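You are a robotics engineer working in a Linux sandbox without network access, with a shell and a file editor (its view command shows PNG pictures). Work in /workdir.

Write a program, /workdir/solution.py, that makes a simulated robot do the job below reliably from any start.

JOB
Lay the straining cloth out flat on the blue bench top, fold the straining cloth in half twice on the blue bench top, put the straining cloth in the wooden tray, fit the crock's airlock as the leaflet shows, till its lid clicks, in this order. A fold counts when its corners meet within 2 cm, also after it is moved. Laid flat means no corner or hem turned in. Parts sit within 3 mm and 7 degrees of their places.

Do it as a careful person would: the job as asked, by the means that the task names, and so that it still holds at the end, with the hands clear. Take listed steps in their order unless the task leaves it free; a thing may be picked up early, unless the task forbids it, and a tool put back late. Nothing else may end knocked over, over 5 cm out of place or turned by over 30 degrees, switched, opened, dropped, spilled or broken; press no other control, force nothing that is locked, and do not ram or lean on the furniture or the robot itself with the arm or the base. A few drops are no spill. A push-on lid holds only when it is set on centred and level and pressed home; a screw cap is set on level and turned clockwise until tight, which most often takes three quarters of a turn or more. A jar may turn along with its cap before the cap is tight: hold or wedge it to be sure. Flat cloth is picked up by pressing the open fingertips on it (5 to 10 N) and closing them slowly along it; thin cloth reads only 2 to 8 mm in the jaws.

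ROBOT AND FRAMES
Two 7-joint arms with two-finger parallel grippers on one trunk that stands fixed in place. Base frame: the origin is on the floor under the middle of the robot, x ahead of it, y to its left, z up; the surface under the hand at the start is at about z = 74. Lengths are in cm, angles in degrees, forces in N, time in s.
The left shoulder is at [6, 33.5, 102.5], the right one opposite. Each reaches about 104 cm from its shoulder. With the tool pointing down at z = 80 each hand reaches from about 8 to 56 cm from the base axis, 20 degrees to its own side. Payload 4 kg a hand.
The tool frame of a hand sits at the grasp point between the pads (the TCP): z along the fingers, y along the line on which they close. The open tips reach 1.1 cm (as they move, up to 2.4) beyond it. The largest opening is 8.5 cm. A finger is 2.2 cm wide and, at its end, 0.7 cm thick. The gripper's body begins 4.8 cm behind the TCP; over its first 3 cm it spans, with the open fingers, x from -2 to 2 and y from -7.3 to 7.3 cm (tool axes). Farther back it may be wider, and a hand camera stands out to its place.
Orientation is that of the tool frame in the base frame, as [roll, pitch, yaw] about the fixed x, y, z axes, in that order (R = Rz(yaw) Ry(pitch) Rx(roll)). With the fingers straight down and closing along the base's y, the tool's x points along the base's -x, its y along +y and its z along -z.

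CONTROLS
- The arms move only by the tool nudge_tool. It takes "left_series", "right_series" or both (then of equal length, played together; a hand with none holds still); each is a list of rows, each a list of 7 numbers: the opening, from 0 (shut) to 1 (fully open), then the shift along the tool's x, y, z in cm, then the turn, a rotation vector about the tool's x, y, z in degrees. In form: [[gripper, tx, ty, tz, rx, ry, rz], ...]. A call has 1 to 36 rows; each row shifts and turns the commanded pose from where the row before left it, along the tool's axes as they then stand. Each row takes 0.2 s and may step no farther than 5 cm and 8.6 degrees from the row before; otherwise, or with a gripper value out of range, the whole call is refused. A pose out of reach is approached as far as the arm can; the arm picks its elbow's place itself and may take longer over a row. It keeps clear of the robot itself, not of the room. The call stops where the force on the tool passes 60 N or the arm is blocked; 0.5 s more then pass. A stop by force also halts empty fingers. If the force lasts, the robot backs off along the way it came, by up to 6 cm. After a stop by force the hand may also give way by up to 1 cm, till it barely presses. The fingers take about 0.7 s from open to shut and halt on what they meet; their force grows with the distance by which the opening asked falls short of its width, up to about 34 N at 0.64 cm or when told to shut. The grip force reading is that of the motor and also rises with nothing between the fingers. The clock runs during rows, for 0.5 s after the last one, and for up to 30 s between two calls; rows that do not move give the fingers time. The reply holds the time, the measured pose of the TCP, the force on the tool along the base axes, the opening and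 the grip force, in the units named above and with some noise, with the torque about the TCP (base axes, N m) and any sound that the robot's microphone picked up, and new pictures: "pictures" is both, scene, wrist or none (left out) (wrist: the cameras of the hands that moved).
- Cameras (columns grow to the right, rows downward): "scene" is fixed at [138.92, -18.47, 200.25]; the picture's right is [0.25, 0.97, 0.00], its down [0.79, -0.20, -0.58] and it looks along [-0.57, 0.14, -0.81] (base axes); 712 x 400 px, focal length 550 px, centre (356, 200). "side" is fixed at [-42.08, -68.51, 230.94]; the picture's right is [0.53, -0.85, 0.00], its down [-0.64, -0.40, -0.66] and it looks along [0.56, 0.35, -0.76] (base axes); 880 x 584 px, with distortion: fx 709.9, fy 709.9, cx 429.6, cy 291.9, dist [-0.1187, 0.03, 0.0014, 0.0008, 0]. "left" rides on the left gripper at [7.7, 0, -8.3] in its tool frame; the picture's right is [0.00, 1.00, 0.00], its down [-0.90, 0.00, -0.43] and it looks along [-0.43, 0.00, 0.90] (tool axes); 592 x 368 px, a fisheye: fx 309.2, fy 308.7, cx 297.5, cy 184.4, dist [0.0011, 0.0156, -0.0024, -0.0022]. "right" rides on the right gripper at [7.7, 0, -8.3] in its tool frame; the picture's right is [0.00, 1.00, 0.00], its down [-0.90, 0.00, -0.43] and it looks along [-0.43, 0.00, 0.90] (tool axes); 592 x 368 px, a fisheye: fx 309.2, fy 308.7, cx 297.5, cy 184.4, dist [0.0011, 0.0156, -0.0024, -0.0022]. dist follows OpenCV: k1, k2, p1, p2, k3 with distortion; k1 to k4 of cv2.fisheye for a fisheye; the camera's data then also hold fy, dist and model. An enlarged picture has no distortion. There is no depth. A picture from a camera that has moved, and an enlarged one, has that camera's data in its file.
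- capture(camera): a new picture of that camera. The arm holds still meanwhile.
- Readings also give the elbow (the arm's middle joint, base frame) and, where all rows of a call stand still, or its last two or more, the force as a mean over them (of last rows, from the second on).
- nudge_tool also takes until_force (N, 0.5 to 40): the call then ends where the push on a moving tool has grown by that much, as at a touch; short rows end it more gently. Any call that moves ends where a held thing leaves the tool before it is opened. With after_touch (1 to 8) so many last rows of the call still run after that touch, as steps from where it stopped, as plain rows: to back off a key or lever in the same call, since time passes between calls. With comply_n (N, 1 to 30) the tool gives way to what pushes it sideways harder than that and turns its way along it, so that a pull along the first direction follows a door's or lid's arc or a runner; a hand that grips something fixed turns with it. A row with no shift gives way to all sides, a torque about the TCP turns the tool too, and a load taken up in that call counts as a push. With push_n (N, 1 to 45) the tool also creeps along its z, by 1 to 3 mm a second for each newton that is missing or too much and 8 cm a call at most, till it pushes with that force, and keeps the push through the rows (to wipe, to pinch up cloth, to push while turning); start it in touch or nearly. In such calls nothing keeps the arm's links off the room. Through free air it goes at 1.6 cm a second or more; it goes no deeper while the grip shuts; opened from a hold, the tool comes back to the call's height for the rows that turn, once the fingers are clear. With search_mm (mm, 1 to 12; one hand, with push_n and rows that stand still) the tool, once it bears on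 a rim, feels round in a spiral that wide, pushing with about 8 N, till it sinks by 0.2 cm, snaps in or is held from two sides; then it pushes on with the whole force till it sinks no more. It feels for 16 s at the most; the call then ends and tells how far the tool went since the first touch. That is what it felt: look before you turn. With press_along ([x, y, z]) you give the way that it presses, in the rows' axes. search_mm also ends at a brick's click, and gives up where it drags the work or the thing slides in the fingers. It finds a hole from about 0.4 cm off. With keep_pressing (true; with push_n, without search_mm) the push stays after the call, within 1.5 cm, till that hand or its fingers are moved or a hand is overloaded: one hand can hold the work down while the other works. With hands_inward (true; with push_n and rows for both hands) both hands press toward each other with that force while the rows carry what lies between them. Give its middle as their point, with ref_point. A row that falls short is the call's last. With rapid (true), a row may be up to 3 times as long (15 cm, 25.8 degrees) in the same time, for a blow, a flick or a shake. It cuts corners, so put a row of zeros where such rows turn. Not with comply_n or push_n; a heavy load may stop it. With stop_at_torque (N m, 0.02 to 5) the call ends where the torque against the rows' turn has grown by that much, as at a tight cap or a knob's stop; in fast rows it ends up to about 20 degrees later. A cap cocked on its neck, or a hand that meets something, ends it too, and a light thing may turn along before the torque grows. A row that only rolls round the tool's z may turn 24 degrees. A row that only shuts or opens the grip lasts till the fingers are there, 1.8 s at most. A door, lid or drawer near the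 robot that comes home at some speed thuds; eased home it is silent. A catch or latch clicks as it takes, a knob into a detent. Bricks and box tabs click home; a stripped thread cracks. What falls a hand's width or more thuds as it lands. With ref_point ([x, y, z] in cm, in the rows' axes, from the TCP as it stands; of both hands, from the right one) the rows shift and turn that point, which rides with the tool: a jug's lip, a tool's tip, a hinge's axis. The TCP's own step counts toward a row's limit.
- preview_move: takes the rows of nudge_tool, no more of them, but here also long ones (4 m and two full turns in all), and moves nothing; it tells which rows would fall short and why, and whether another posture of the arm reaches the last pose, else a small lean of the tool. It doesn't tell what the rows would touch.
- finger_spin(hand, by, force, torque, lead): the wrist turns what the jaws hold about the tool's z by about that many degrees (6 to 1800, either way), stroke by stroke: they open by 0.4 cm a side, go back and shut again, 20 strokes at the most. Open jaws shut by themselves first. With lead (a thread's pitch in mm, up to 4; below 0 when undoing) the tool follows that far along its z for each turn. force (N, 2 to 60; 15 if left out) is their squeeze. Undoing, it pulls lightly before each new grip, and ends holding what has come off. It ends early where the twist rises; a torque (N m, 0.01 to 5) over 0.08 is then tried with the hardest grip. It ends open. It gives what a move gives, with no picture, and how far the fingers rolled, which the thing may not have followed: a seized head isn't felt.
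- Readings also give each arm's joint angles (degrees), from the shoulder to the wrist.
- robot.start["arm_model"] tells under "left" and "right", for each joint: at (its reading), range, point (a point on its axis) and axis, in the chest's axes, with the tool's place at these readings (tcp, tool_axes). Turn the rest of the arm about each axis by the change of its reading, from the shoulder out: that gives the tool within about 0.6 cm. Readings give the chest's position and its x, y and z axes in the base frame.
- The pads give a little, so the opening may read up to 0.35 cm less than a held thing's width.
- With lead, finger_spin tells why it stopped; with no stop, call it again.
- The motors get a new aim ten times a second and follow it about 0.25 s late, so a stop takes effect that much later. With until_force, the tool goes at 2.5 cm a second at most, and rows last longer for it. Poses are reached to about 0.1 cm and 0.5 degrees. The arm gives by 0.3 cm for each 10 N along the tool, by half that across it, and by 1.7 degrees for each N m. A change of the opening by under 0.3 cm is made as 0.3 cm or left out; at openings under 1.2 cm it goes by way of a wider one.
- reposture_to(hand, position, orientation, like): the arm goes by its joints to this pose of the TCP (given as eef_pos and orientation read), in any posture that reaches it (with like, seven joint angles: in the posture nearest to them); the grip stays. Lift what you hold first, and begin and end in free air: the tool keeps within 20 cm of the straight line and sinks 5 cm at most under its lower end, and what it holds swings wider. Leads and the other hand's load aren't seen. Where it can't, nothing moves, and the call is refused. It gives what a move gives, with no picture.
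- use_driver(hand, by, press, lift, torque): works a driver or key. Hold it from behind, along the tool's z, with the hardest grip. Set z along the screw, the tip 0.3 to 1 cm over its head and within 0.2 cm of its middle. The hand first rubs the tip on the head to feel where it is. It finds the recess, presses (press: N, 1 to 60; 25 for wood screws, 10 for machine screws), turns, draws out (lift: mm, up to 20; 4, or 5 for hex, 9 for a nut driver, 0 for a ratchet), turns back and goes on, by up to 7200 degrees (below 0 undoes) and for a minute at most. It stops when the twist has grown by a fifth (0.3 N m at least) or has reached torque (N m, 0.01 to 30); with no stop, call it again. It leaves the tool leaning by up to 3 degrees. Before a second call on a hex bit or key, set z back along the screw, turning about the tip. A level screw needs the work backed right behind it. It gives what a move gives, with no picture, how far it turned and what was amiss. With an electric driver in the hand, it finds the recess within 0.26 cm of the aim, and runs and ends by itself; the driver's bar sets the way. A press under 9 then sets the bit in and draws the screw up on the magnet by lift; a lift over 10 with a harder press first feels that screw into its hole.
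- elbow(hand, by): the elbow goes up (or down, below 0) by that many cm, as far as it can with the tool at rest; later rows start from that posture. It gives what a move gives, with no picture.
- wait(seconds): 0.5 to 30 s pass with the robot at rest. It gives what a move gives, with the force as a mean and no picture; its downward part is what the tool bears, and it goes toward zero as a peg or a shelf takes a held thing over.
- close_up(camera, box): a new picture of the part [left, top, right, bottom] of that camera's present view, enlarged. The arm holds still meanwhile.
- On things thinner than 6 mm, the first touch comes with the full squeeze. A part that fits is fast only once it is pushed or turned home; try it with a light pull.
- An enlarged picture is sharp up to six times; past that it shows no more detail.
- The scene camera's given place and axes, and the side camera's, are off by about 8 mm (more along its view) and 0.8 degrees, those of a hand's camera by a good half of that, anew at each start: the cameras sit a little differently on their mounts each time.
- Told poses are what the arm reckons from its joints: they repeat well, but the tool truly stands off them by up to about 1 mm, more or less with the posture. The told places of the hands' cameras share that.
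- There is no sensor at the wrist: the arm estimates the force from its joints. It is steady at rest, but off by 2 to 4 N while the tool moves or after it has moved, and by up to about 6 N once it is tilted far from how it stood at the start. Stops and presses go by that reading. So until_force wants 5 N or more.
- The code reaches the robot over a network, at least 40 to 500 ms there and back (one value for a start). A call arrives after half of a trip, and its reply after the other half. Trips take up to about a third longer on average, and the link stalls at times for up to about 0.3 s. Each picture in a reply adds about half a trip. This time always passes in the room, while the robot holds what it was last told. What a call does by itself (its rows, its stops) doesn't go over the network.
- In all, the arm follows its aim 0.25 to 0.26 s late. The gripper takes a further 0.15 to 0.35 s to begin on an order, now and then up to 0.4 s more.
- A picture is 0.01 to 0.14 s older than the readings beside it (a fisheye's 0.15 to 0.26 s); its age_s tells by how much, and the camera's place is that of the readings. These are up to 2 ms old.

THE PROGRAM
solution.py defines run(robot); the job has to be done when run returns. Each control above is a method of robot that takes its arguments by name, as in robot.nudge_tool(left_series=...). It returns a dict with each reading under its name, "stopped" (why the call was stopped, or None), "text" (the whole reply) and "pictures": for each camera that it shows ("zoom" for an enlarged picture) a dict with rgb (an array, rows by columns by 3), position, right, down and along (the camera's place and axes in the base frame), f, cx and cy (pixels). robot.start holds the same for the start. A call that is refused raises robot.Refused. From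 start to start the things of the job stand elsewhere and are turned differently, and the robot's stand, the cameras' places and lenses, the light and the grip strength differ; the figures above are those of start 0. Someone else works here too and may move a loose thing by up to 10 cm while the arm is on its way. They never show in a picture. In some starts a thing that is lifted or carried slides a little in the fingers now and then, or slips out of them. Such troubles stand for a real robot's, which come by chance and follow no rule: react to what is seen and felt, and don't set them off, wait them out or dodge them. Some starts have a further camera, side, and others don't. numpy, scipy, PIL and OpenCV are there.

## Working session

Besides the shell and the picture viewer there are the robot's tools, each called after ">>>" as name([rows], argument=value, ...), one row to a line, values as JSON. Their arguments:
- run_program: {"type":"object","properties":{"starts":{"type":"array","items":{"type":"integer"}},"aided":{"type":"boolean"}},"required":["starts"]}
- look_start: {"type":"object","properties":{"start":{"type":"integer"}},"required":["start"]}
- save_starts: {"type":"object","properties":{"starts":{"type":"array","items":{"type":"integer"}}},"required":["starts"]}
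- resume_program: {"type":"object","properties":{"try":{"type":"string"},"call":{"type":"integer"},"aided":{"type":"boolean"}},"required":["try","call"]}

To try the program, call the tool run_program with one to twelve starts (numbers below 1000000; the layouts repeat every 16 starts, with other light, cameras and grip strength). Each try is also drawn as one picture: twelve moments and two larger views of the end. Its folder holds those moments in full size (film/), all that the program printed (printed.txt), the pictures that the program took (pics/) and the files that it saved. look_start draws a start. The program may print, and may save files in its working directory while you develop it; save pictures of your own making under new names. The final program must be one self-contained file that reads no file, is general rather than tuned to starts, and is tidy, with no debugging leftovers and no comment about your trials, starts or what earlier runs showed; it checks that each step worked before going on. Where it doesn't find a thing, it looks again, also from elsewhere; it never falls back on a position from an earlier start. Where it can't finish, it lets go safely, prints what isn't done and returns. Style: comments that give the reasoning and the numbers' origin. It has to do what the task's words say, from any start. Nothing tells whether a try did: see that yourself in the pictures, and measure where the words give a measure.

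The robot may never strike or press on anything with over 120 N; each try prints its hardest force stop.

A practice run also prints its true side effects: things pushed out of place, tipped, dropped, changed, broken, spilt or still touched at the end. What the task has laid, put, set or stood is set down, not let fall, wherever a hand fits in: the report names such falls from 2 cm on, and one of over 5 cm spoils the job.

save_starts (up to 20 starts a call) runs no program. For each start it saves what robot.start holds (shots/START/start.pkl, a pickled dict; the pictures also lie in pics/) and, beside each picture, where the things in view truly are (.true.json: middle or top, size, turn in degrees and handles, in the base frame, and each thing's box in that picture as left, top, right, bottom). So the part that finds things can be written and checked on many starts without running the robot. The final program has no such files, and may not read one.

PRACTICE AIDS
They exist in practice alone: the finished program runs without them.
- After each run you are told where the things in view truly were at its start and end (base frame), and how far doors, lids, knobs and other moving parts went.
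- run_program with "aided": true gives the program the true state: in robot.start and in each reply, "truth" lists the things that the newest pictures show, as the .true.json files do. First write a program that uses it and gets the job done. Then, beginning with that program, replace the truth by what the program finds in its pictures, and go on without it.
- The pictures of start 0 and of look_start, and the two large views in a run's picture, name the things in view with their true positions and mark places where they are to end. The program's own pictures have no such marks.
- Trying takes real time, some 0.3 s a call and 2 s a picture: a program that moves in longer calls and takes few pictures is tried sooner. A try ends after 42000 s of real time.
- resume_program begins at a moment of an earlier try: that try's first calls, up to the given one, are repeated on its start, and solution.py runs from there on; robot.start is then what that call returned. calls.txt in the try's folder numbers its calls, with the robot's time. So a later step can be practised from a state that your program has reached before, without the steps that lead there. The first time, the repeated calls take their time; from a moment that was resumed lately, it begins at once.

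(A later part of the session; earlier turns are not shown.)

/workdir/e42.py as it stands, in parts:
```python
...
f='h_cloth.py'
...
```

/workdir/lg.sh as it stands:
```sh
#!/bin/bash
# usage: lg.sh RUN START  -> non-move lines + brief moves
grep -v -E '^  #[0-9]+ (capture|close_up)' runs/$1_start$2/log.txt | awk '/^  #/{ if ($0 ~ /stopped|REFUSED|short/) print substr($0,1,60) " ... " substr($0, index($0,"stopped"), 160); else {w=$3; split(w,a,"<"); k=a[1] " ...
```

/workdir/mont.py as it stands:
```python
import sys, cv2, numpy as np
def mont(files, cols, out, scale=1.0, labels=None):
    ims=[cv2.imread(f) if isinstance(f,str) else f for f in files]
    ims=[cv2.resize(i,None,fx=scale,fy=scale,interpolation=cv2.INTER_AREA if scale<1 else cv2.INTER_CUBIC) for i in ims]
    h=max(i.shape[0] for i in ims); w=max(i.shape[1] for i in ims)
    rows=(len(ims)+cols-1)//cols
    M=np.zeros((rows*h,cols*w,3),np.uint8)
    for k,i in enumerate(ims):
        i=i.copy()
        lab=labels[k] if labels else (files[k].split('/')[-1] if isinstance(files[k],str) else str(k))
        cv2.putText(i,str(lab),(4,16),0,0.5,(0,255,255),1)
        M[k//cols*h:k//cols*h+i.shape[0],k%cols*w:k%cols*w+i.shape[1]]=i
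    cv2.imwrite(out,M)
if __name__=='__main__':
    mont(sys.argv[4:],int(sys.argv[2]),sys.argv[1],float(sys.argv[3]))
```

View /workdir/v/a.png

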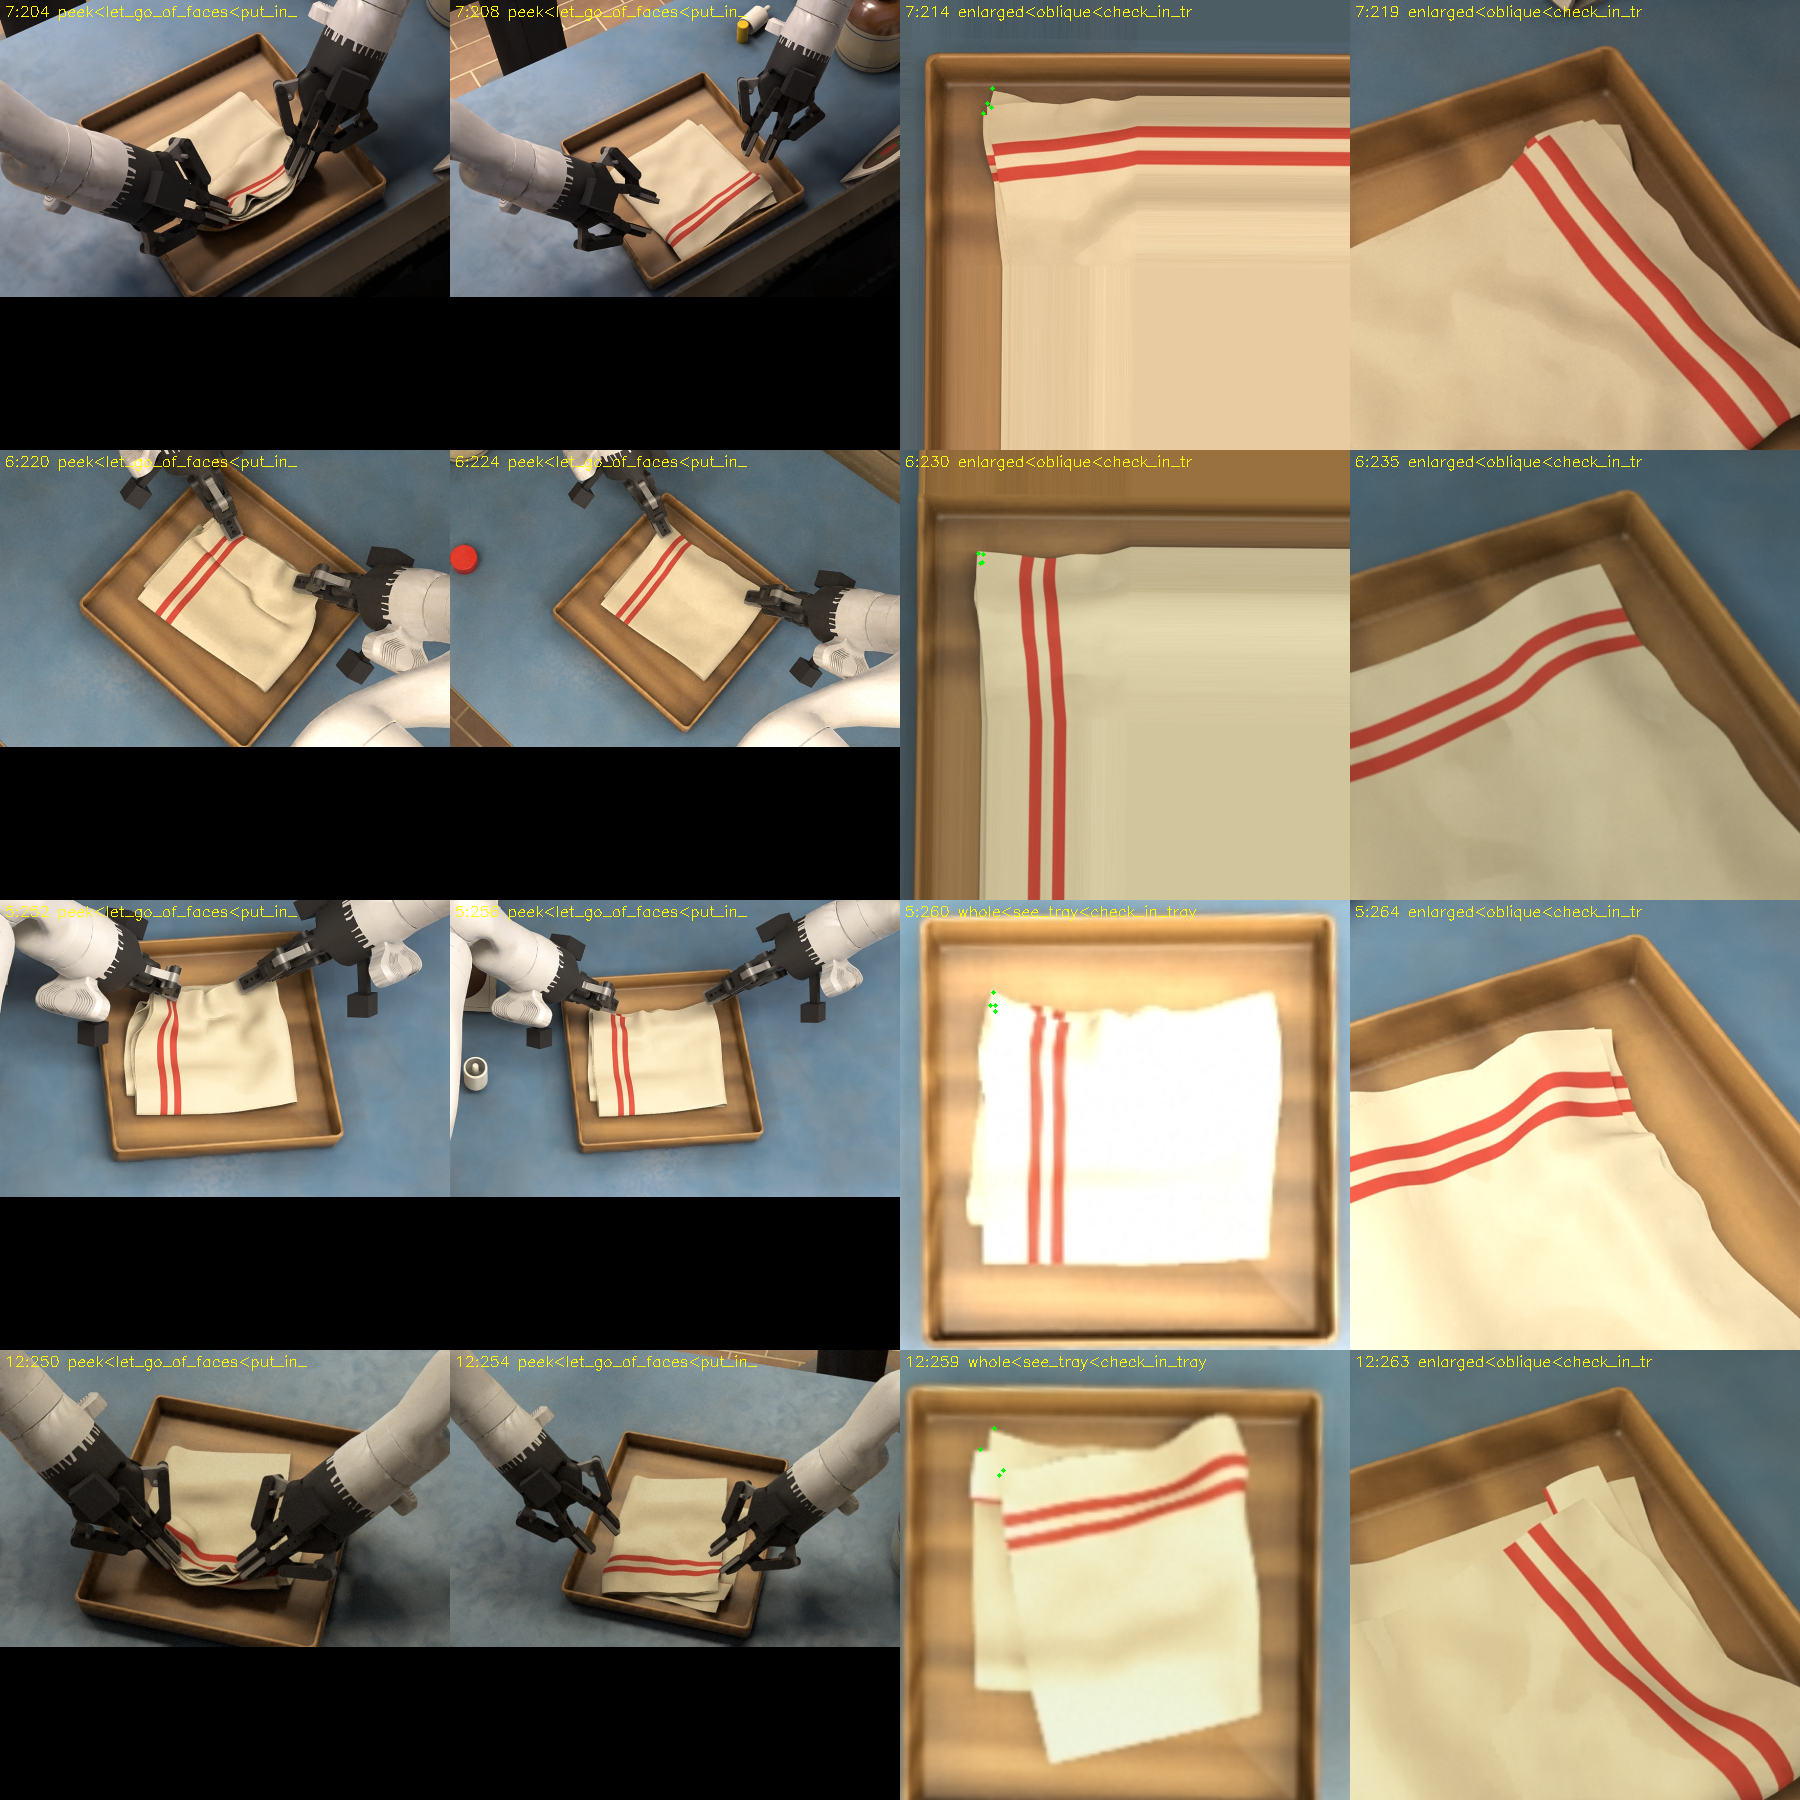

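```bash
cd /workdir; ./lg.sh 021 14 | sed -n '/MISSES \[0.59/,$p' | grep -v -E '^(PEEK|WRIST|  +TRUE)' | cut -c1-170 | head -120; echo ======; awk '$1=="#263"{on=1} on{print}' runs/021_start12/log.txt | cut -c1-260 | head -50
```

```text
MISSES [0.59 2.26] [2.13]
Starting over with the cloth: the corners of the fold do not meet
#194 t386.8 lay_down<put_cloth_away<put_cloth_away
#195 t390.5 rest<lay_down<put_cloth_away
#196 t393.1 see_tray<move_tray<put_cloth_away
TRAYVOTES 43
#198 t396.8 see_cloth<lay_flat<put_cloth_away
SEEN open 0.27 None 
FRONT None []
SIDES [('hem', 6.2)]
#200 t402.5 pinch<pinch_pass<lay_flat
#205 t413.3 squeeze<pinch<pinch_pass
#206 t417.0 pinch_pass<lay_flat<put_cloth_away
  #209 t420.0 pinch_pass<lay_flat<put_cloth_away | l p[51.4, ... stopped in row 3 (left hand): the force on the tool changed by as much as was asked; the commanded pose n
#213 t431.2 let_go<pinch_pass<lay_flat
#214 t436.1 see_cloth<lay_flat<put_cloth_away
SEEN open 0.19 None 
FRONT None ['hem']
SIDES [('hem', 15.4)]
#218 t444.3 pinch<pinch_pass<lay_flat
#223 t453.8 squeeze<pinch<pinch_pass
#224 t457.9 pinch_pass<lay_flat<put_cloth_away
  #227 t462.9 pinch_pass<lay_flat<put_cloth_away | l p[51.6, ... stopped in row 13 (left hand): the force on the tool changed by as much as was asked; the commanded pose 
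#231 t473.4 let_go<pinch_pass<lay_flat
#232 t477.4 see_cloth<lay_flat<put_cloth_away
SEEN open 0.20 None 
FRONT None ['hem', 'hem']
SIDES [('hem', 5.1)]
#234 t482.7 pinch<pinch_pass<lay_flat
#239 t492.4 squeeze<pinch<pinch_pass
#240 t496.6 pinch_pass<lay_flat<put_cloth_away
  #243 t500.1 pinch_pass<lay_flat<put_cloth_away | l p[51.6, ... stopped in row 6 (right hand): the force on the tool changed by as much as was asked; the commanded pose 
#247 t510.5 let_go<pinch_pass<lay_flat
#248 t514.4 see_cloth<lay_flat<put_cloth_away
SEEN open 0.26 None 
FRONT None ['hem', 'hem', 'hem']
SIDES [('hem', 6.7)]
#250 t520.4 pinch<pinch_pass<lay_flat
#255 t532.6 pinch_pass<lay_flat<put_cloth_away
  #258 t535.9 pinch_pass<lay_flat<put_cloth_away | l p[51.5, ... stopped in row 4 (left hand): the force on the tool changed by as much as was asked; the commanded pose n
#262 t546.9 let_go<pinch_pass<lay_flat
#263 t551.5 see_cloth<lay_flat<put_cloth_away
SEEN open 0.23 None 
FRONT None ['hem', 'hem', 'hem', 'hem']
SIDES [('hem', 7.2)]
#265 t557.4 pinch<pinch_pass<lay_flat
#270 t567.5 squeeze<pinch<pinch_pass
#271 t571.1 pinch_pass<lay_flat<put_cloth_away
  #274 t574.4 pinch_pass<lay_flat<put_cloth_away | l p[50.9, ... stopped in row 4 (left hand): the force on the tool changed by as much as was asked; the commanded pose n
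#278 t584.9 let_go<pinch_pass<lay_flat
#279 t589.7 see_cloth<lay_flat<put_cloth_away
SEEN open 0.28 None 
FRONT None ['hem', 'hem', 'hem', 'hem', 'hem']
SIDES [('hem', 13.6)]
#283 t597.8 pinch<pinch_pass<lay_flat
#288 t608.4 squeeze<pinch<pinch_pass
#289 t611.8 pinch_pass<lay_flat<put_cloth_away
  #292 t615.1 pinch_pass<lay_flat<put_cloth_away | l p[51.6, ... stopped in row 5 (right hand): the force on the tool changed by as much as was asked; the commanded pose 
#296 t625.6 let_go<pinch_pass<lay_flat
#297 t630.5 see_cloth<lay_flat<put_cloth_away
SEEN open 0.32 None 
FRONT None ['hem', 'hem', 'hem', 'hem', 'hem', 'hem']
SIDES [('hem', 4.7)]
  #299 t636.4 pinch<pinch_pass<lay_flat | l p[62.0, -25.5, 9 ...   #299 t636.4 pinch<pinch_pass<lay_flat | l p[62.0, -25.5, 98.6] F[1, -1, -2] g5.04/0 J[58, 52, 6, 52, 31
Laying the cloth flat: a move was stopped: out of reach
#300 t638.1 lay_down<lay_flat<put_cloth_away
#301 t641.9 rest<lay_down<lay_flat
#302 t645.9 see_cloth<lay_flat<put_cloth_away
#306 t650.9 see_tray<move_tray<put_cloth_away
TRAYVOTES 44
#308 t653.9 move_tray<put_cloth_away<put_cloth_away
#313 t666.4 see_tray<move_tray<put_cloth_away
TRAYVOTES 82
CLOTH FAILED Traceback (most recent call last):
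  File "solution.py", line 2128, in put_cloth_away
    if DO_CLOTH: _cloth_job(site, to_do)
                 ~~~~~~~~~~^^^^^^^^^^^^^
  File "solution.py", line 2017, in put_cloth_away
    flat = work.lay_flat()
  File "solution.py", line 1522, in lay_flat
    cloth = self.site.see_cloth()
  File "solution.py", line 995, in see_cloth
    picture = self.eyes.enlarged('right', (edge + 21, y, TOP), 27)
  File "solution.py", line 588, in enlarged
    reply = self.arms.robot.close_up(camera=hand, box=box.tolist())
  File "solution.py", line 2074, in call
    if name == 'close_up' and 'see_cloth' in w and s.last['time'] > CLOTH_CAP: raise TimeoutError('cloth cap')
                                                                               ^^^^^^^^^^^^^^^^^^^^^^^^^^^^^^^
TimeoutError: cloth cap

CLOTH END 666.4 {'fit the cup', 'fold it twice', 'fit the ring', 'fit the float', 'fit the lid', 'put it in the tray', 'lay the cloth flat', 'fit the bung'} {'name': 'str
#315 t668.5 rest
Done.
#316 t669.5 |
END 669.5
======
  #263 close_up enlarged<oblique<check_in_tray
OBLIQUE TRUE [[85.7, -8.6, 76.7], [84.7, -9.9, 75.9], [84.3, -9.7, 76.0], [87.4, -9.3, 75.8]] top 77.4 open 0.26
  #264 t535.3 rest<reshuffle<check_in_tray | l p[48.8, 31.2, 101.9] F[0, 0, -1] g8.52/0 J[8, 18, 8, 90, -2, 72, 0] | r p[48.8, -31.0, 101.9] F[0, -1, -1] g8.52/0 J[-4, 18, -9, 90, 3, 72, -6]
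  #265 t538.3 pinch<reshuffle<check_in_tray | r p[85.1, -22.6, 86.4] F[-1, -1, -1] g5.04/0 J[8, 61, -4, 46, 10, 49, -14]
  #266 t539.7 pinch<reshuffle<check_in_tray | r p[85.1, -22.6, 78.8] F[-2, 0, -3] g5.04/0 J[8, 65, -3, 50, 10, 40, -15]
  #267 t540.8 pinch<reshuffle<check_in_tray | r p[85.3, -22.6, 77.2] F[-3, -2, 6] g5.04/0 J[8, 67, -3, 50, 10, 39, -15]
  #268 t544.3 pinch<reshuffle<check_in_tray | r p[85.4, -20.4, 77.5] F[-3, -4, 6] g0.72/19 J[11, 67, -1, 49, 10, 39, -18]
  #269 t545.2 pinch<reshuffle<check_in_tray | r p[85.3, -20.3, 77.5] F[-1, -2, 5] g0.67/18 J[11, 67, -1, 49, 10, 39, -18]
  #270 t546.7 reshuffle<check_in_tray<put_in_tray | r p[85.0, -20.1, 81.8] F[-2, 1, -2] g0.53/40 J[11, 64, -2, 48, 10, 44, -17]
  #271 t548.8 lay_down<reshuffle<check_in_tray | l p[48.8, 35.2, 104.8] F[0, 2, -1] g3.36/0 J[4, 17, 9, 86, -3, 77, 6]
  #272 t550.4 rest<lay_down<reshuffle | l p[48.8, 31.2, 101.9] F[0, 2, 0] g8.52/0 J[8, 18, 8, 90, -2, 72, 0]
  #273 t554.6 lay_down<reshuffle<check_in_tray | r p[55.2, -21.0, 121.7] F[-2, -2, -1] g0.53/40 J[2, 24, -11, 46, -5, 102, -13]
  #274 t558.9 lay_down<reshuffle<check_in_tray | r p[49.6, -21.1, 78.6] F[2, 1, 1] g0.53/41 J[1, 40, -12, 107, -4, 32, -7]
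  #275 t560.9 let_go<lay_down<reshuffle | r p[49.6, -22.8, 84.7] F[-1, -1, -1] g3.41/0 J[-2, 33, -12, 105, -4, 41, -6]
  #276 t563.3 rest<lay_down<reshuffle | l p[48.8, 31.2, 101.9] F[-1, 1, 0] g8.52/0 J[8, 18, 8, 90, -2, 72, 0] | r p[48.4, -30.5, 101.2] F[0, 0, -1] g8.47/0 J[-3, 18, -9, 92, 3, 70, -7]
Starting over with the cloth: the cloth does not lie folded in the tray
  #277 t565.5 lay_down<put_cloth_away<put_cloth_away | l p[48.7, 35.2, 104.9] F[-1, 0, 0] g3.43/0 J[4, 17, 9, 86, -3, 78, 6] | r p[48.3, -34.5, 104.2] F[-1, -1, -1] g3.36/0 J[-8, 16, -8, 88, 2, 75, -1]
  #278 t567.1 rest<lay_down<put_cloth_away | l p[48.8, 31.2, 101.9] F[0, 1, -1] g8.52/0 J[8, 18, 8, 90, -2, 72, 0] | r p[48.3, -30.5, 101.1] F[-1, -2, 0] g8.47/0 J[-3, 18, -9, 92, 3, 70, -7]
  #279 t569.1 see_tray<move_tray<put_cloth_away | l p[48.8, 31.2, 101.9] F[0, 1, 0] g8.52/0 J[8, 18, 8, 90, -2, 72, 0] | r p[62.8, -16.5, 110.4] F[1, -2, 0] g8.47/0 J[15, 21, -9, 75, 15, 60, -28]
  #280 t570.0 see_tray<move_tray<put_cloth_away | r p[62.8, -16.5, 110.4] F[1, -2, -1] g8.47/0 J[15, 21, -9, 75, 15, 60, -28]
  #281 t570.9 see_tray<move_tray<put_cloth_away | r p[63.4, -17.0, 111.2] F[0, 1, -2] g8.47/0 J[14, 22, -9, 72, 14, 63, -26]
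  #282 capture whole<see_tray<move_tray
TRAYVOTES 97
  #283 t574.0 move_tray<put_cloth_away<put_cloth_away | r p[68.5, -4.5, 81.5] F[2, -1, -1] g3.41/0 J[36, 49, 7, 86, 32, 21, -61]
  #284 t576.0 move_tray<put_cloth_away<put_cloth_away | r p[68.4, -4.5, 78.1] F[-1, -1, 1] g3.41/0 J[38, 53, 10, 86, 33, 17, -63]
  #285 t577.9 move_tray<put_cloth_away<put_cloth_away | r p[68.4, -4.5, 78.0] F[1, 0, -2] g0.41/37 J[38, 53, 10, 86, 33, 17, -63]
  #286 t584.5 move_tray<put_cloth_away<put_cloth_away | r p[89.8, -47.8, 78.3] F[-4, 0, 3] g0.41/37 J[-21, 74, -32, 39, 33, 40, 0]
  #287 t587.4 move_tray<put_cloth_away<put_cloth_away | r p[88.8, -47.6, 84.0] F[0, 0, -1] g3.00/0 J[-22, 69, -33, 42, 31, 44, 0]
  #288 t590.6 see_tray<move_tray<put_cloth_away | l p[48.8, 31.2, 101.9] F[-1, 1, 0] g8.52/0 J[8, 18, 8, 90, -2, 72, 0] | r p[75.5, -55.2, 110.7] F[1, 0, -1] g8.52/0 J[-44, 40, -45, 60, 22, 50, 9]
  #289 capture whole<see_tray<move_tray
TRAYVOTES 47
  #290 t594.4 see_cloth<lay_flat<put_cloth_away | l p[48.8, 31.2, 101.9] F[0, 1, 0] g8.52/0 J[8, 18, 8, 90, -2, 72, 0] | r p[60.2, -32.3, 115.2] F[0, -2, -2] g8.52/0 J[-32, 47, -68, 40, 20, 106, 75]
  #291 close_up enlarged<see_cloth<lay_flat
  #292 t596.8 see_cloth<lay_flat<put_cloth_away | l p[48.8, 31.2, 101.9] F[-1, 0, -1] g8.52/0 J[8, 18, 8, 90, -2, 72, 0] | r p[61.1, -25.3, 115.1] F[0, -1, -2] g8.52/0 J[-25, 46, -66, 40, 19, 102, 69]
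  #293 close_up enlarged<see_cloth<lay_flat
  #294 t600.1 see_cloth<lay_flat<put_cloth_away | l p[48.8, 31.1, 101.9] F[-1, 0, 1] g8.52/0 J[8, 18, 8, 90, -2, 72, 0] | r p[53.5, -49.6, 115.6] F[0, 0, -1] g8.52/0 J[-48, 46, -67, 38, 23, 115, 91]
  #295 close_up enlarged<see_cloth<lay_flat
Starting over with the cloth: the cloth is not to be seen on the bench
  #296 t602.7 lay_down<put_cloth_away<put_cloth_away | l p[48.8, 33.2, 103.4] F[0, 0, 0] g3.36/0 J[6, 17, 8, 88, -3, 75, 3] | r p[53.6, -51.1, 116.9] F[0, 2, 1] g3.43/0 J[-44, 44, -52, 31, 14, 118, 98] | right hand out of reach, approached as far as the arm ca
  #297 t605.8 rest<lay_down<put_cloth_away | l p[49.0, 30.9, 102.0] F[1, 2, 1] g8.52/0 J[8, 18, 8, 89, -2, 73, -1] | r p[48.9, -31.1, 101.9] F[1, -3, 2] g8.52/0 J[-19, 21, -30, 89, 11, 73, -14]
  #298 t608.3 see_tray<move_tray<put_cloth_away | l p[49.0, 30.9, 102.0] F[0, 2, 1] g8.52/0 J[8, 18, 8, 89, -2, 73, 0] | r p[74.9, -56.4, 110.7] F[-1, -1, -3] g8.52/0 J[-39, 38, -32, 58, 9, 52, 17]
  #299 capture whole<see_tray<move_tray
TRAYVOTES 47
  #300 t612.0 see_cloth<lay_flat<put_cloth_away | l p[49.0, 31.0, 102.0] F[-1, 2, 1] g8.52/0 J[8, 18, 8, 89, -2, 73, 0] | r p[60.0, -32.4, 115.1] F[-1, -1, -1] g8.52/0 J[-30, 43, -54, 41, 9, 104, 80]
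  #301 close_up enlarged<see_cloth<lay_flat
  #302 t613.8 see_cloth<lay_flat<put_cloth_away | l p[49.0, 31.0, 102.0] F[0, 1, 0] g8.52/0 J[8, 18, 8, 89, -2, 73, 0] | r p[61.0, -25.3, 115.1] F[0, -1, -2] g8.52/0 J[-23, 42, -53, 41, 9, 101, 74]
  #303 close_up enlarged<see_cloth<lay_flat
  #304 t616.4 see_cloth<lay_flat<put_cloth_away | l p[49.0, 31.0, 102.0] F[1, 1, 1] g8.52/0 J[8, 18, 8, 89, -2, 73, 0] | r p[53.3, -49.6, 115.5] F[-2, -2, -2] g8.52/0 J[-47, 42, -54, 40, 13, 112, 96]
  #305 close_up enlarged<see_cloth<lay_flat
Starting over with the cloth: the cloth is not to be seen on the bench
```

```bash
cd /workdir; ls runs/021_start14/c*.jpg | tr '\n' ' '; python3 - <<'EOF'
import cv2,glob
from mont import mont
fs=sorted(glob.glob('runs/021_start14/c*.jpg'))[-9:]+sorted(glob.glob('runs/021_start9/c*.jpg'))[-6:]
mont([cv2.resize(cv2.imread(f),(360,360)) for f in fs],5,'v/a.png',1.0,[f[14:] for f in fs])
EOF
./lg.sh 021 9 | sed -n '/MISSES \[1.48/,$p' | grep -v -E '^(WRIST)' | cut -c1-200 | head -50
```

```text
runs/021_start14/c019.jpg runs/021_start14/c033.jpg runs/021_start14/c040.jpg runs/021_start14/c068.jpg runs/021_start14/c075.jpg runs/021_start14/c100.jpg runs/021_start14/c107.jpg runs/021_start14/c142.jpg runs/021_start14/c149.jpg runs/021_start14/c156.jpg runs/021_start14/c193.jpg runs/021_start14/c199.jpg runs/021_start14/c217.jpg runs/021_start14/c233.jpg runs/021_start14/c249.jpg runs/021_start14/c264.jpg runs/021_start14/c282.jpg runs/021_start14/c298.jpg MISSES [1.48 0.24] [1.49]
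#232 t528.7 slide<quarter_turn<put_in_tray
PEEK slid TRUE [[42.1, -9.3, 74.3], [41.3, -9.6, 74.1], [39.9, -9.6, 74.6], [39.7, -9.6, 74.4]] top 76.4 open 0.25
#237 t543.4 see_cloth<see<quarter_turn
SEEN open 0.24 angle -4.0 size [17.2 19.5] gaps [2.8 0.4 0.2 1.7] sides [-0.2 -0.7  0.   0. ] spill 1.4 corners [[41.5, -6.1], [40.9, -25.4], [57.3, -26.8], [58.7, -7.3]] 
     TRUE [[42.1, -9.3, 74.3], [41.3, -9.6, 74.1], [39.9, -9.6, 74.6], [39.7, -9.6, 74.4]] top 76.4 open 0.25
#239 t550.8 slide<slide_near_side<at_edge
PEEK slid TRUE [[34.9, -11.7, 74.0], [34.3, -12.2, 73.7], [32.9, -12.4, 73.9], [32.8, -12.6, 73.7]] top 77.8 open 0.24
#244 t562.7 see_cloth<see_front<at_edge
SEEN open 0.23 angle 5.0 size [17.2  14.88] gaps [1.2 0.2 0.2 0.9] sides [0. 0. 0. 0.] spill 0.0 corners [[32.5, -11.3], [34.6, -26.1], [51.8, -24.6], [49.7, -9.8]] 
     TRUE [[34.9, -11.7, 74.0], [34.3, -12.2, 73.7], [32.9, -12.4, 73.9], [32.8, -12.6, 73.7]] top 77.8 open 0.24
#246 t567.7 slide<slide_near_side<at_edge
PEEK slid TRUE [[40.2, -11.3, 74.2], [39.4, -11.6, 74.1], [38.0, -11.6, 74.3], [37.8, -11.7, 74.2]] top 77.2 open 0.23
#251 t579.9 see_cloth<see_front<at_edge
SEEN open 0.22 angle 1.0 size [17.2  15.42] gaps [0.6 0.2 0.2 0. ] sides [ 0. -0.  0.  0.] spill 0.0 corners [[37.8, -10.8], [38.5, -26.2], [55.7, -25.9], [55.0, -10.5]] 
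     TRUE [[40.2, -11.3, 74.2], [39.4, -11.6, 74.1], [38.0, -11.6, 74.3], [37.8, -11.7, 74.2]] top 77.2 open 0.23
#253 t584.8 slide<slide_near_side<at_edge
PEEK slid TRUE [[36.6, -12.0, 74.2], [35.9, -12.4, 74.1], [34.4, -12.3, 74.3], [34.3, -12.5, 74.2]] top 77.4 open 0.22
#258 t596.4 see_cloth<see_front<at_edge
SEEN open 0.21 angle 0.0 size [17.2 14.8] gaps [0.6 0.2 0.4 0.5] sides [0. 0. 0. 0.] spill 0.0 corners [[34.4, -11.5], [34.9, -26.3], [52.1, -26.3], [51.6, -11.5]] 
     TRUE [[36.6, -12.0, 74.2], [35.9, -12.4, 74.1], [34.4, -12.3, 74.3], [34.3, -12.5, 74.2]] top 77.4 open 0.22
#260 t600.8 see_tray<move_tray<take_corners
TRAYVOTES 46
#262 t604.7 move_tray<take_corners<put_in_tray
#267 t619.8 see_tray<move_tray<take_corners
TRAYVOTES 95
#269 t622.9 take_corners<put_in_tray<put_cloth_away
#270 t624.1 lift_elbow<take_corners<put_in_tray
#271 t625.9 take_corners<put_in_tray<put_cloth_away
PEEK faced TRUE [[36.7, -10.5, 75.9], [36.1, -10.9, 75.7], [34.6, -10.7, 76.1], [34.4, -10.8, 75.8]] top 76.4 open 0.24
#283 t643.0 draw_by_faces<put_in_tray<put_cloth_away
PEEK hung TRUE [[34.4, -9.2, 88.1], [34.2, -10.1, 89.0], [34.4, -10.2, 90.3], [34.2, -10.5, 90.4]] top 90.4 open 0.09
PEEK down TRUE [[72.4, -10.1, 79.7], [73.5, -10.9, 80.1], [74.3, -10.7, 81.0], [74.4, -11.1, 81.0]] top 81.3 open 0.23
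#291 t662.1 let_go_of_faces<put_in_tray<put_cloth_away
PEEK half TRUE [[72.4, -10.1, 79.7], [73.5, -10.9, 80.1], [74.3, -10.7, 81.0], [74.4, -11.1, 81.0]] top 81.0 open 0.25
PEEK free TRUE [[74.7, -8.0, 74.9], [75.5, -8.8, 75.2], [77.0, -7.5, 74.6], [77.0, -7.9, 74.9]] top 76.9 open 0.26
#296 t674.4 rest<let_go_of_faces<put_in_tray
#297 t677.0 see_tray<check_in_tray<put_in_tray
TRAYVOTES 96
SEEN open 0.26 angle 3.0 size [17.2 19.5] gaps [1.2 0.2 0.1 0.1] sides [ 0.3 -0.3 -0.5  1.4] spill 0.9 corners [[58.1, -7.8], [59.9, -27.5], [76.8, -26.7], [76.7, -7.7]] 
     TRUE [[74.7, -8.0, 74.9], [75.5, -8.8, 75.2], [77.0, -7.5, 74.6], [77.0, -7.9, 74.9]] top 76.9 open 0.26
#301 t683.4 oblique<check_in_tray<put_in_tray
CLOTH FAILED Traceback (most recent call last):
  File "solution.py", line 2021, in put_cloth_away
    work.put_in_tray(packet)
    ~~~~~~~~~~~~~~~~^^^^^^^^
  File "solution.py", line 1619, in put_in_tray
    self.check_in_tray(packet.size)
    ~~~~~~~~~~~~~~~~~~^^^^^^^^^^^^^
  File "solution.py", line 1629, in check_in_tray
```

View /workdir/v/a.png

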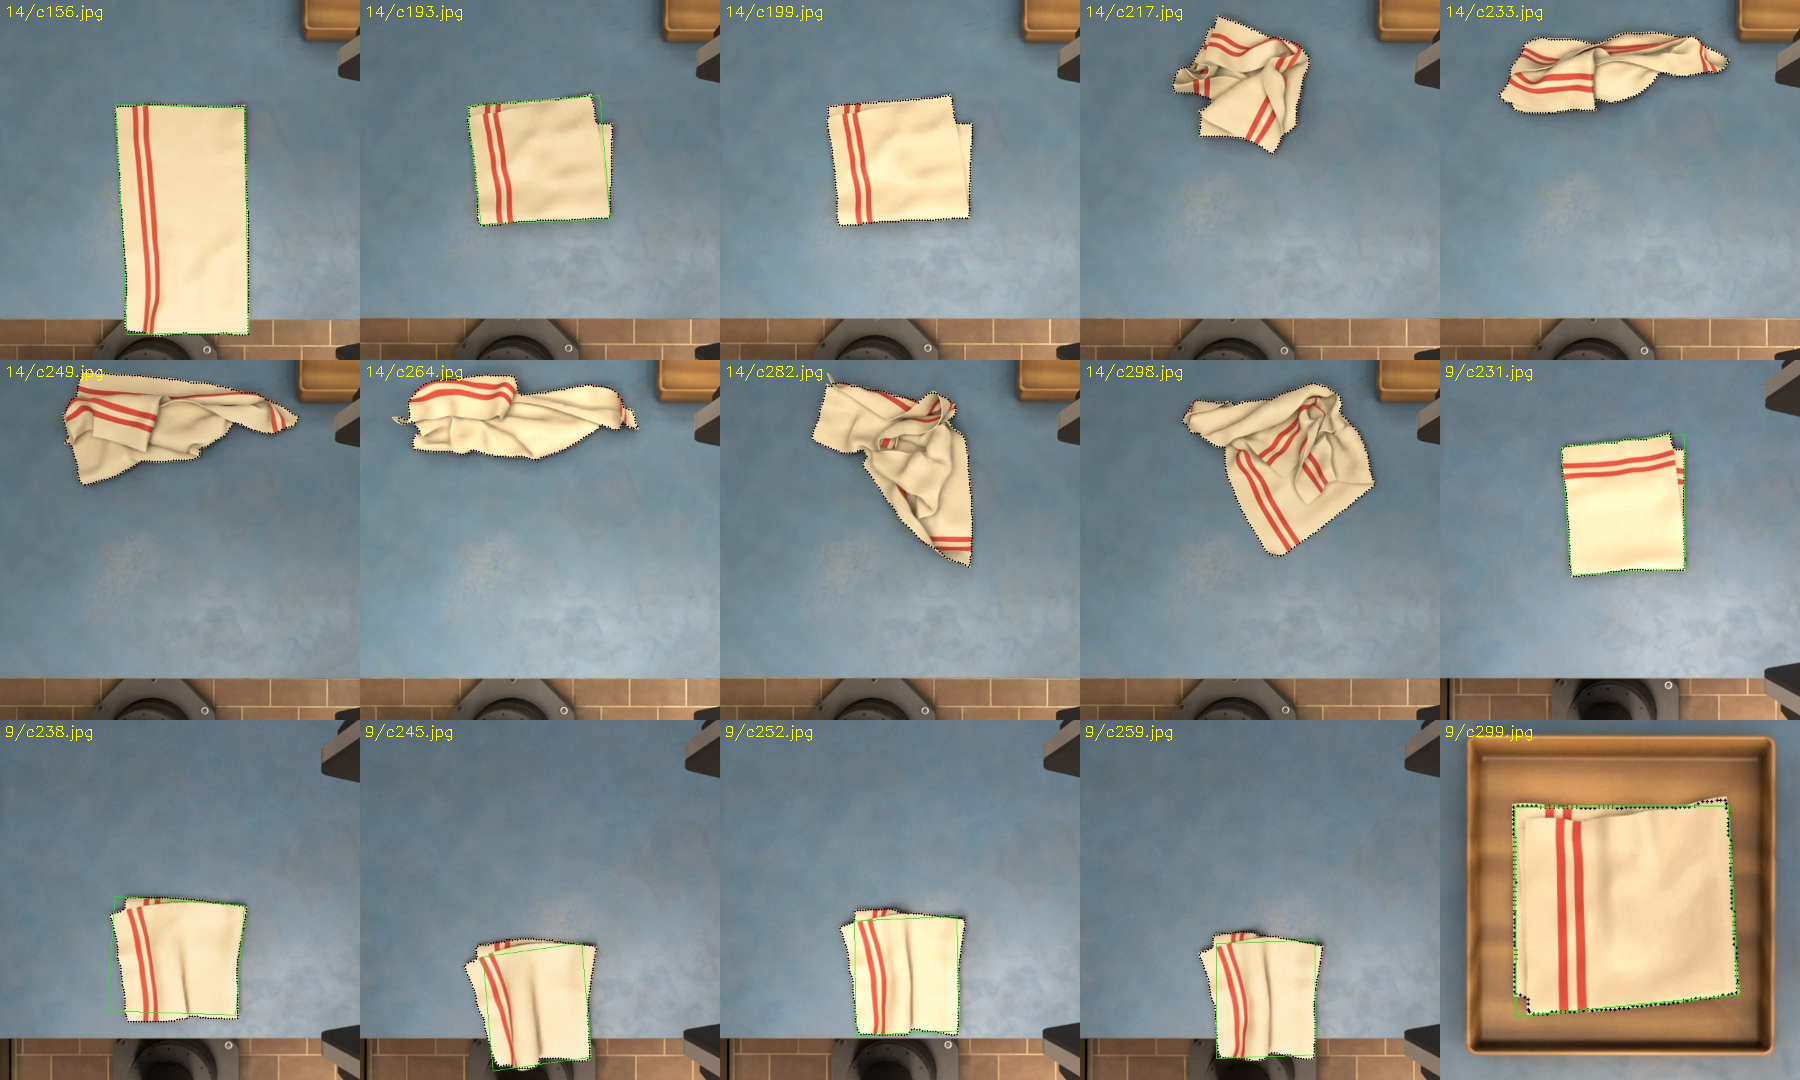

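```bash
cd /workdir; awk '$1=="#210"{on=1} on{print} $1=="#224"{exit}' runs/021_start2/log.txt | grep -v -E 'capture|close_up' | cut -c1-250;  awk '$1=="#231"{on=1} on{print} $1=="#243"{exit}' runs/021_start9/log.txt | grep -v -E 'capture|close_up' | cut -c1-250; python3 - <<'EOF'
import cv2,glob,re
from mont import mont
ims=[];labs=[]
for s in (2,7,12,5,4,51,55,1,6,13):
    fs=sorted(glob.glob('runs/021_start%d/c*.jpg'%s))[-4:-1] if s!=12 else sorted(glob.glob('runs/021_start%d/c*.jpg'%s))[-4:-1]
    for f in fs:
        im=cv2.imread(f); h=im.shape[0]
        ims.append(cv2.resize(im[h//5:,h//10:-h//10],(300,300))); labs.append(f[14:])
mont(ims,6,'v/a.png',1.0,labs)
EOF
```

```text
  #210 t440.7 see_cloth<see<fold | r p[55.7, -34.3, 115.2] F[2, 0, 0] g8.53/0 J[-16, 29, 0, 54, -26, 103, 103]
  #211 t441.6 see_cloth<see<fold | r p[56.4, -34.2, 115.1] F[0, 0, -1] g8.53/0 J[-16, 30, 0, 52, -25, 104, 102]
SEEN open 0.26 angle 2.5 size [19.5 17.2] gaps [0.2 0.  1.4 0.2] sides [-0.1  0.2  0.7 -0.1] spill 0.9 corners [[52.6, -11.2], [53.7, -28.2], [73.3, -28.1], [72.0, -10.3]] 
     TRUE [[71.8, -10.7, 74.3], [71.7, -10.5, 74.4], [72.0, -11.3, 74.1], [72.1, -11.9, 74.2]] top 76.5 open 0.26
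MISSES [0.85 0.78] [0.98]
  #213 t448.6 slide<quarter_turn<put_in_tray | l p[68.0, -14.1, 79.7] F[-2, 1, 0] g1.51/0 J[31, 69, -5, 38, -8, 57, 16] | r p[57.8, -24.9, 79.6] F[2, 2, 1] g1.51/0 J[18, 43, 21, 99, -36, 39, -19]
  #214 t450.7 slide<quarter_turn<put_in_tray | l p[68.0, -14.0, 77.3] F[-3, 1, 0] g1.51/0 J[31, 70, -5, 39, -8, 55, 16] | r p[57.8, -24.9, 77.3] F[1, 1, -1] g1.51/0 J[17, 45, 20, 99, -37, 36, -18]
  #215 t457.2 slide<quarter_turn<put_in_tray | l p[43.8, -12.8, 76.6] F[2, 0, 6] g1.51/0 J[62, 50, 20, 87, -25, 36, -75] | r p[54.4, -23.0, 76.6] F[1, 0, 5] g1.60/0 J[6, 48, -2, 90, -9, 48, 43]
  #216 t459.3 slide<quarter_turn<put_in_tray | l p[42.1, -11.4, 82.1] F[-1, 1, -2] g1.41/0 J[65, 44, 22, 90, -23, 41, -77] | r p[55.7, -24.3, 82.2] F[1, 3, 0] g1.47/0 J[4, 44, -1, 85, -8, 57, 43]
PEEK slid TRUE [[40.4, -9.7, 74.3], [40.2, -9.7, 74.5], [41.2, -9.6, 74.1], [41.8, -9.4, 74.2]] top 77.0 open 0.25
  #218 t463.0 see_cloth<see<quarter_turn | l p[48.6, 31.1, 101.8] F[-1, 0, 0] g8.48/0 J[22, 18, 27, 91, -9, 72, 6] | r p[56.1, -33.2, 114.9] F[0, 1, -1] g8.53/0 J[-22, 30, -15, 53, -18, 101, 96]
SEEN open 0.24 angle -1.5 size [17.2 19.5] gaps [0.  0.3 0.3 1.5] sides [-2.4 -0.3 -0.1  0.6] spill 0.7 corners [[41.0, -9.4], [40.8, -26.5], [57.7, -26.7], [58.7, -7.4]] 
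     TRUE [[40.4, -9.7, 74.3], [40.2, -9.7, 74.5], [41.2, -9.6, 74.1], [41.8, -9.4, 74.2]] top 77.0 open 0.25
  #220 t469.3 slide<slide_near_side<at_edge | l p[47.1, -12.8, 79.6] F[-1, 1, 2] g1.47/0 J[37, 48, 1, 93, -52, 32, 8] | r p[47.2, -23.3, 79.6] F[1, 2, 0] g1.47/0 J[-13, 41, -6, 113, -44, 39, 44]
  #221 t470.6 slide<slide_near_side<at_edge | l p[47.2, -12.8, 77.3] F[-2, 1, 1] g1.47/0 J[35, 50, -1, 93, -53, 29, 10] | r p[47.2, -23.3, 77.3] F[0, 2, -1] g1.47/0 J[-14, 44, -8, 113, -45, 36, 47]
  #222 t474.1 slide<slide_near_side<at_edge | l p[40.9, -13.3, 76.7] F[2, 3, 4] g1.51/0 J[35, 48, -10, 103, -60, 17, 16] | r p[41.2, -22.4, 76.1] F[1, 0, 2] g1.60/0 J[-18, 44, -14, 124, -50, 26, 56]
  #223 t475.5 slide<slide_near_side<at_edge | l p[40.6, -11.2, 82.5] F[0, 0, -1] g1.47/0 J[37, 40, -4, 106, -55, 24, 8] | r p[41.2, -24.4, 81.9] F[1, 2, 2] g1.47/0 J[-17, 34, -8, 122, -42, 38, 48]
SEEN open 0.26 angle 3.0 size [19.5 17.2] gaps [0.1 0.  2.  0.3] sides [-0.2  0.7  1.4 -0.4] spill 0.9 corners [[52.9, -10.3], [53.9, -27.3], [74.0, -27.3], [72.0, -8.7]] 
     TRUE [[72.3, -11.2, 74.3], [71.9, -10.5, 74.1], [71.9, -9.2, 74.5], [71.8, -8.9, 74.4]] top 75.7 open 0.26
MISSES [1.48 0.24] [1.49]
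  #232 t528.7 slide<quarter_turn<put_in_tray | l p[68.4, -13.0, 79.6] F[0, 0, -1] g1.49/0 J[31, 68, -3, 40, -10, 57, 18] | r p[58.2, -24.1, 79.7] F[1, -2, -1] g1.51/0 J[16, 42, 16, 98, -30, 37, -25]
  #233 t530.1 slide<quarter_turn<put_in_tray | l p[68.3, -13.0, 77.4] F[0, 0, 0] g1.49/0 J[31, 70, -4, 40, -10, 55, 18] | r p[58.2, -24.0, 77.3] F[2, 0, 1] g1.51/0 J[15, 45, 14, 98, -31, 34, -24]
  #234 t536.8 slide<quarter_turn<put_in_tray | l p[43.8, -12.2, 76.6] F[3, 2, 6] g1.63/1 J[63, 50, 21, 88, -27, 36, -73] | r p[54.4, -22.4, 76.6] F[3, -4, 6] g1.56/0 J[2, 49, -8, 90, -3, 47, 38]
  #235 t539.0 slide<quarter_turn<put_in_tray | l p[42.1, -10.7, 82.1] F[2, 0, -1] g1.49/0 J[65, 43, 24, 91, -24, 40, -75] | r p[55.6, -23.8, 82.1] F[-1, -1, -1] g1.49/0 J[1, 45, -8, 85, -3, 56, 38]
PEEK slid TRUE [[42.1, -9.3, 74.3], [41.3, -9.6, 74.1], [39.9, -9.6, 74.6], [39.7, -9.6, 74.4]] top 76.4 open 0.25
  #237 t543.4 see_cloth<see<quarter_turn | l p[48.6, 31.2, 101.7] F[1, 0, -1] g8.52/0 J[23, 18, 28, 92, -9, 72, 7] | r p[55.8, -32.4, 114.9] F[2, -1, -3] g8.52/0 J[-26, 31, -23, 54, -14, 100, 93]
SEEN open 0.24 angle -4.0 size [17.2 19.5] gaps [2.8 0.4 0.2 1.7] sides [-0.2 -0.7  0.   0. ] spill 1.4 corners [[41.5, -6.1], [40.9, -25.4], [57.3, -26.8], [58.7, -7.3]] 
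     TRUE [[42.1, -9.3, 74.3], [41.3, -9.6, 74.1], [39.9, -9.6, 74.6], [39.7, -9.6, 74.4]] top 76.4 open 0.25
  #239 t550.8 slide<slide_near_side<at_edge | l p[47.4, -10.1, 79.5] F[2, -1, 0] g1.44/0 J[43, 47, 9, 89, -38, 39, -6] | r p[47.4, -22.2, 79.5] F[-1, -1, -2] g1.51/0 J[-8, 38, -11, 113, -26, 31, 20]
  #240 t552.3 slide<slide_near_side<at_edge | l p[47.4, -10.2, 77.2] F[2, 0, 0] g1.44/0 J[42, 50, 8, 89, -40, 36, -5] | r p[47.4, -22.2, 77.2] F[1, 0, 2] g1.51/0 J[-9, 41, -12, 113, -27, 28, 22]
  #241 t556.5 slide<slide_near_side<at_edge | l p[40.4, -11.4, 76.6] F[3, 1, 3] g1.56/0 J[48, 46, 5, 100, -44, 25, -8] | r p[41.2, -22.8, 76.4] F[3, -1, 3] g1.56/0 J[-14, 40, -18, 124, -27, 19, 28]
  #242 t558.1 slide<slide_near_side<at_edge | l p[40.1, -9.4, 82.5] F[2, 0, 1] g1.44/0 J[49, 38, 9, 102, -40, 32, -12] | r p[41.3, -24.8, 82.2] F[0, -2, -2] g1.39/0 J[-15, 31, -15, 122, -24, 31, 26]
```

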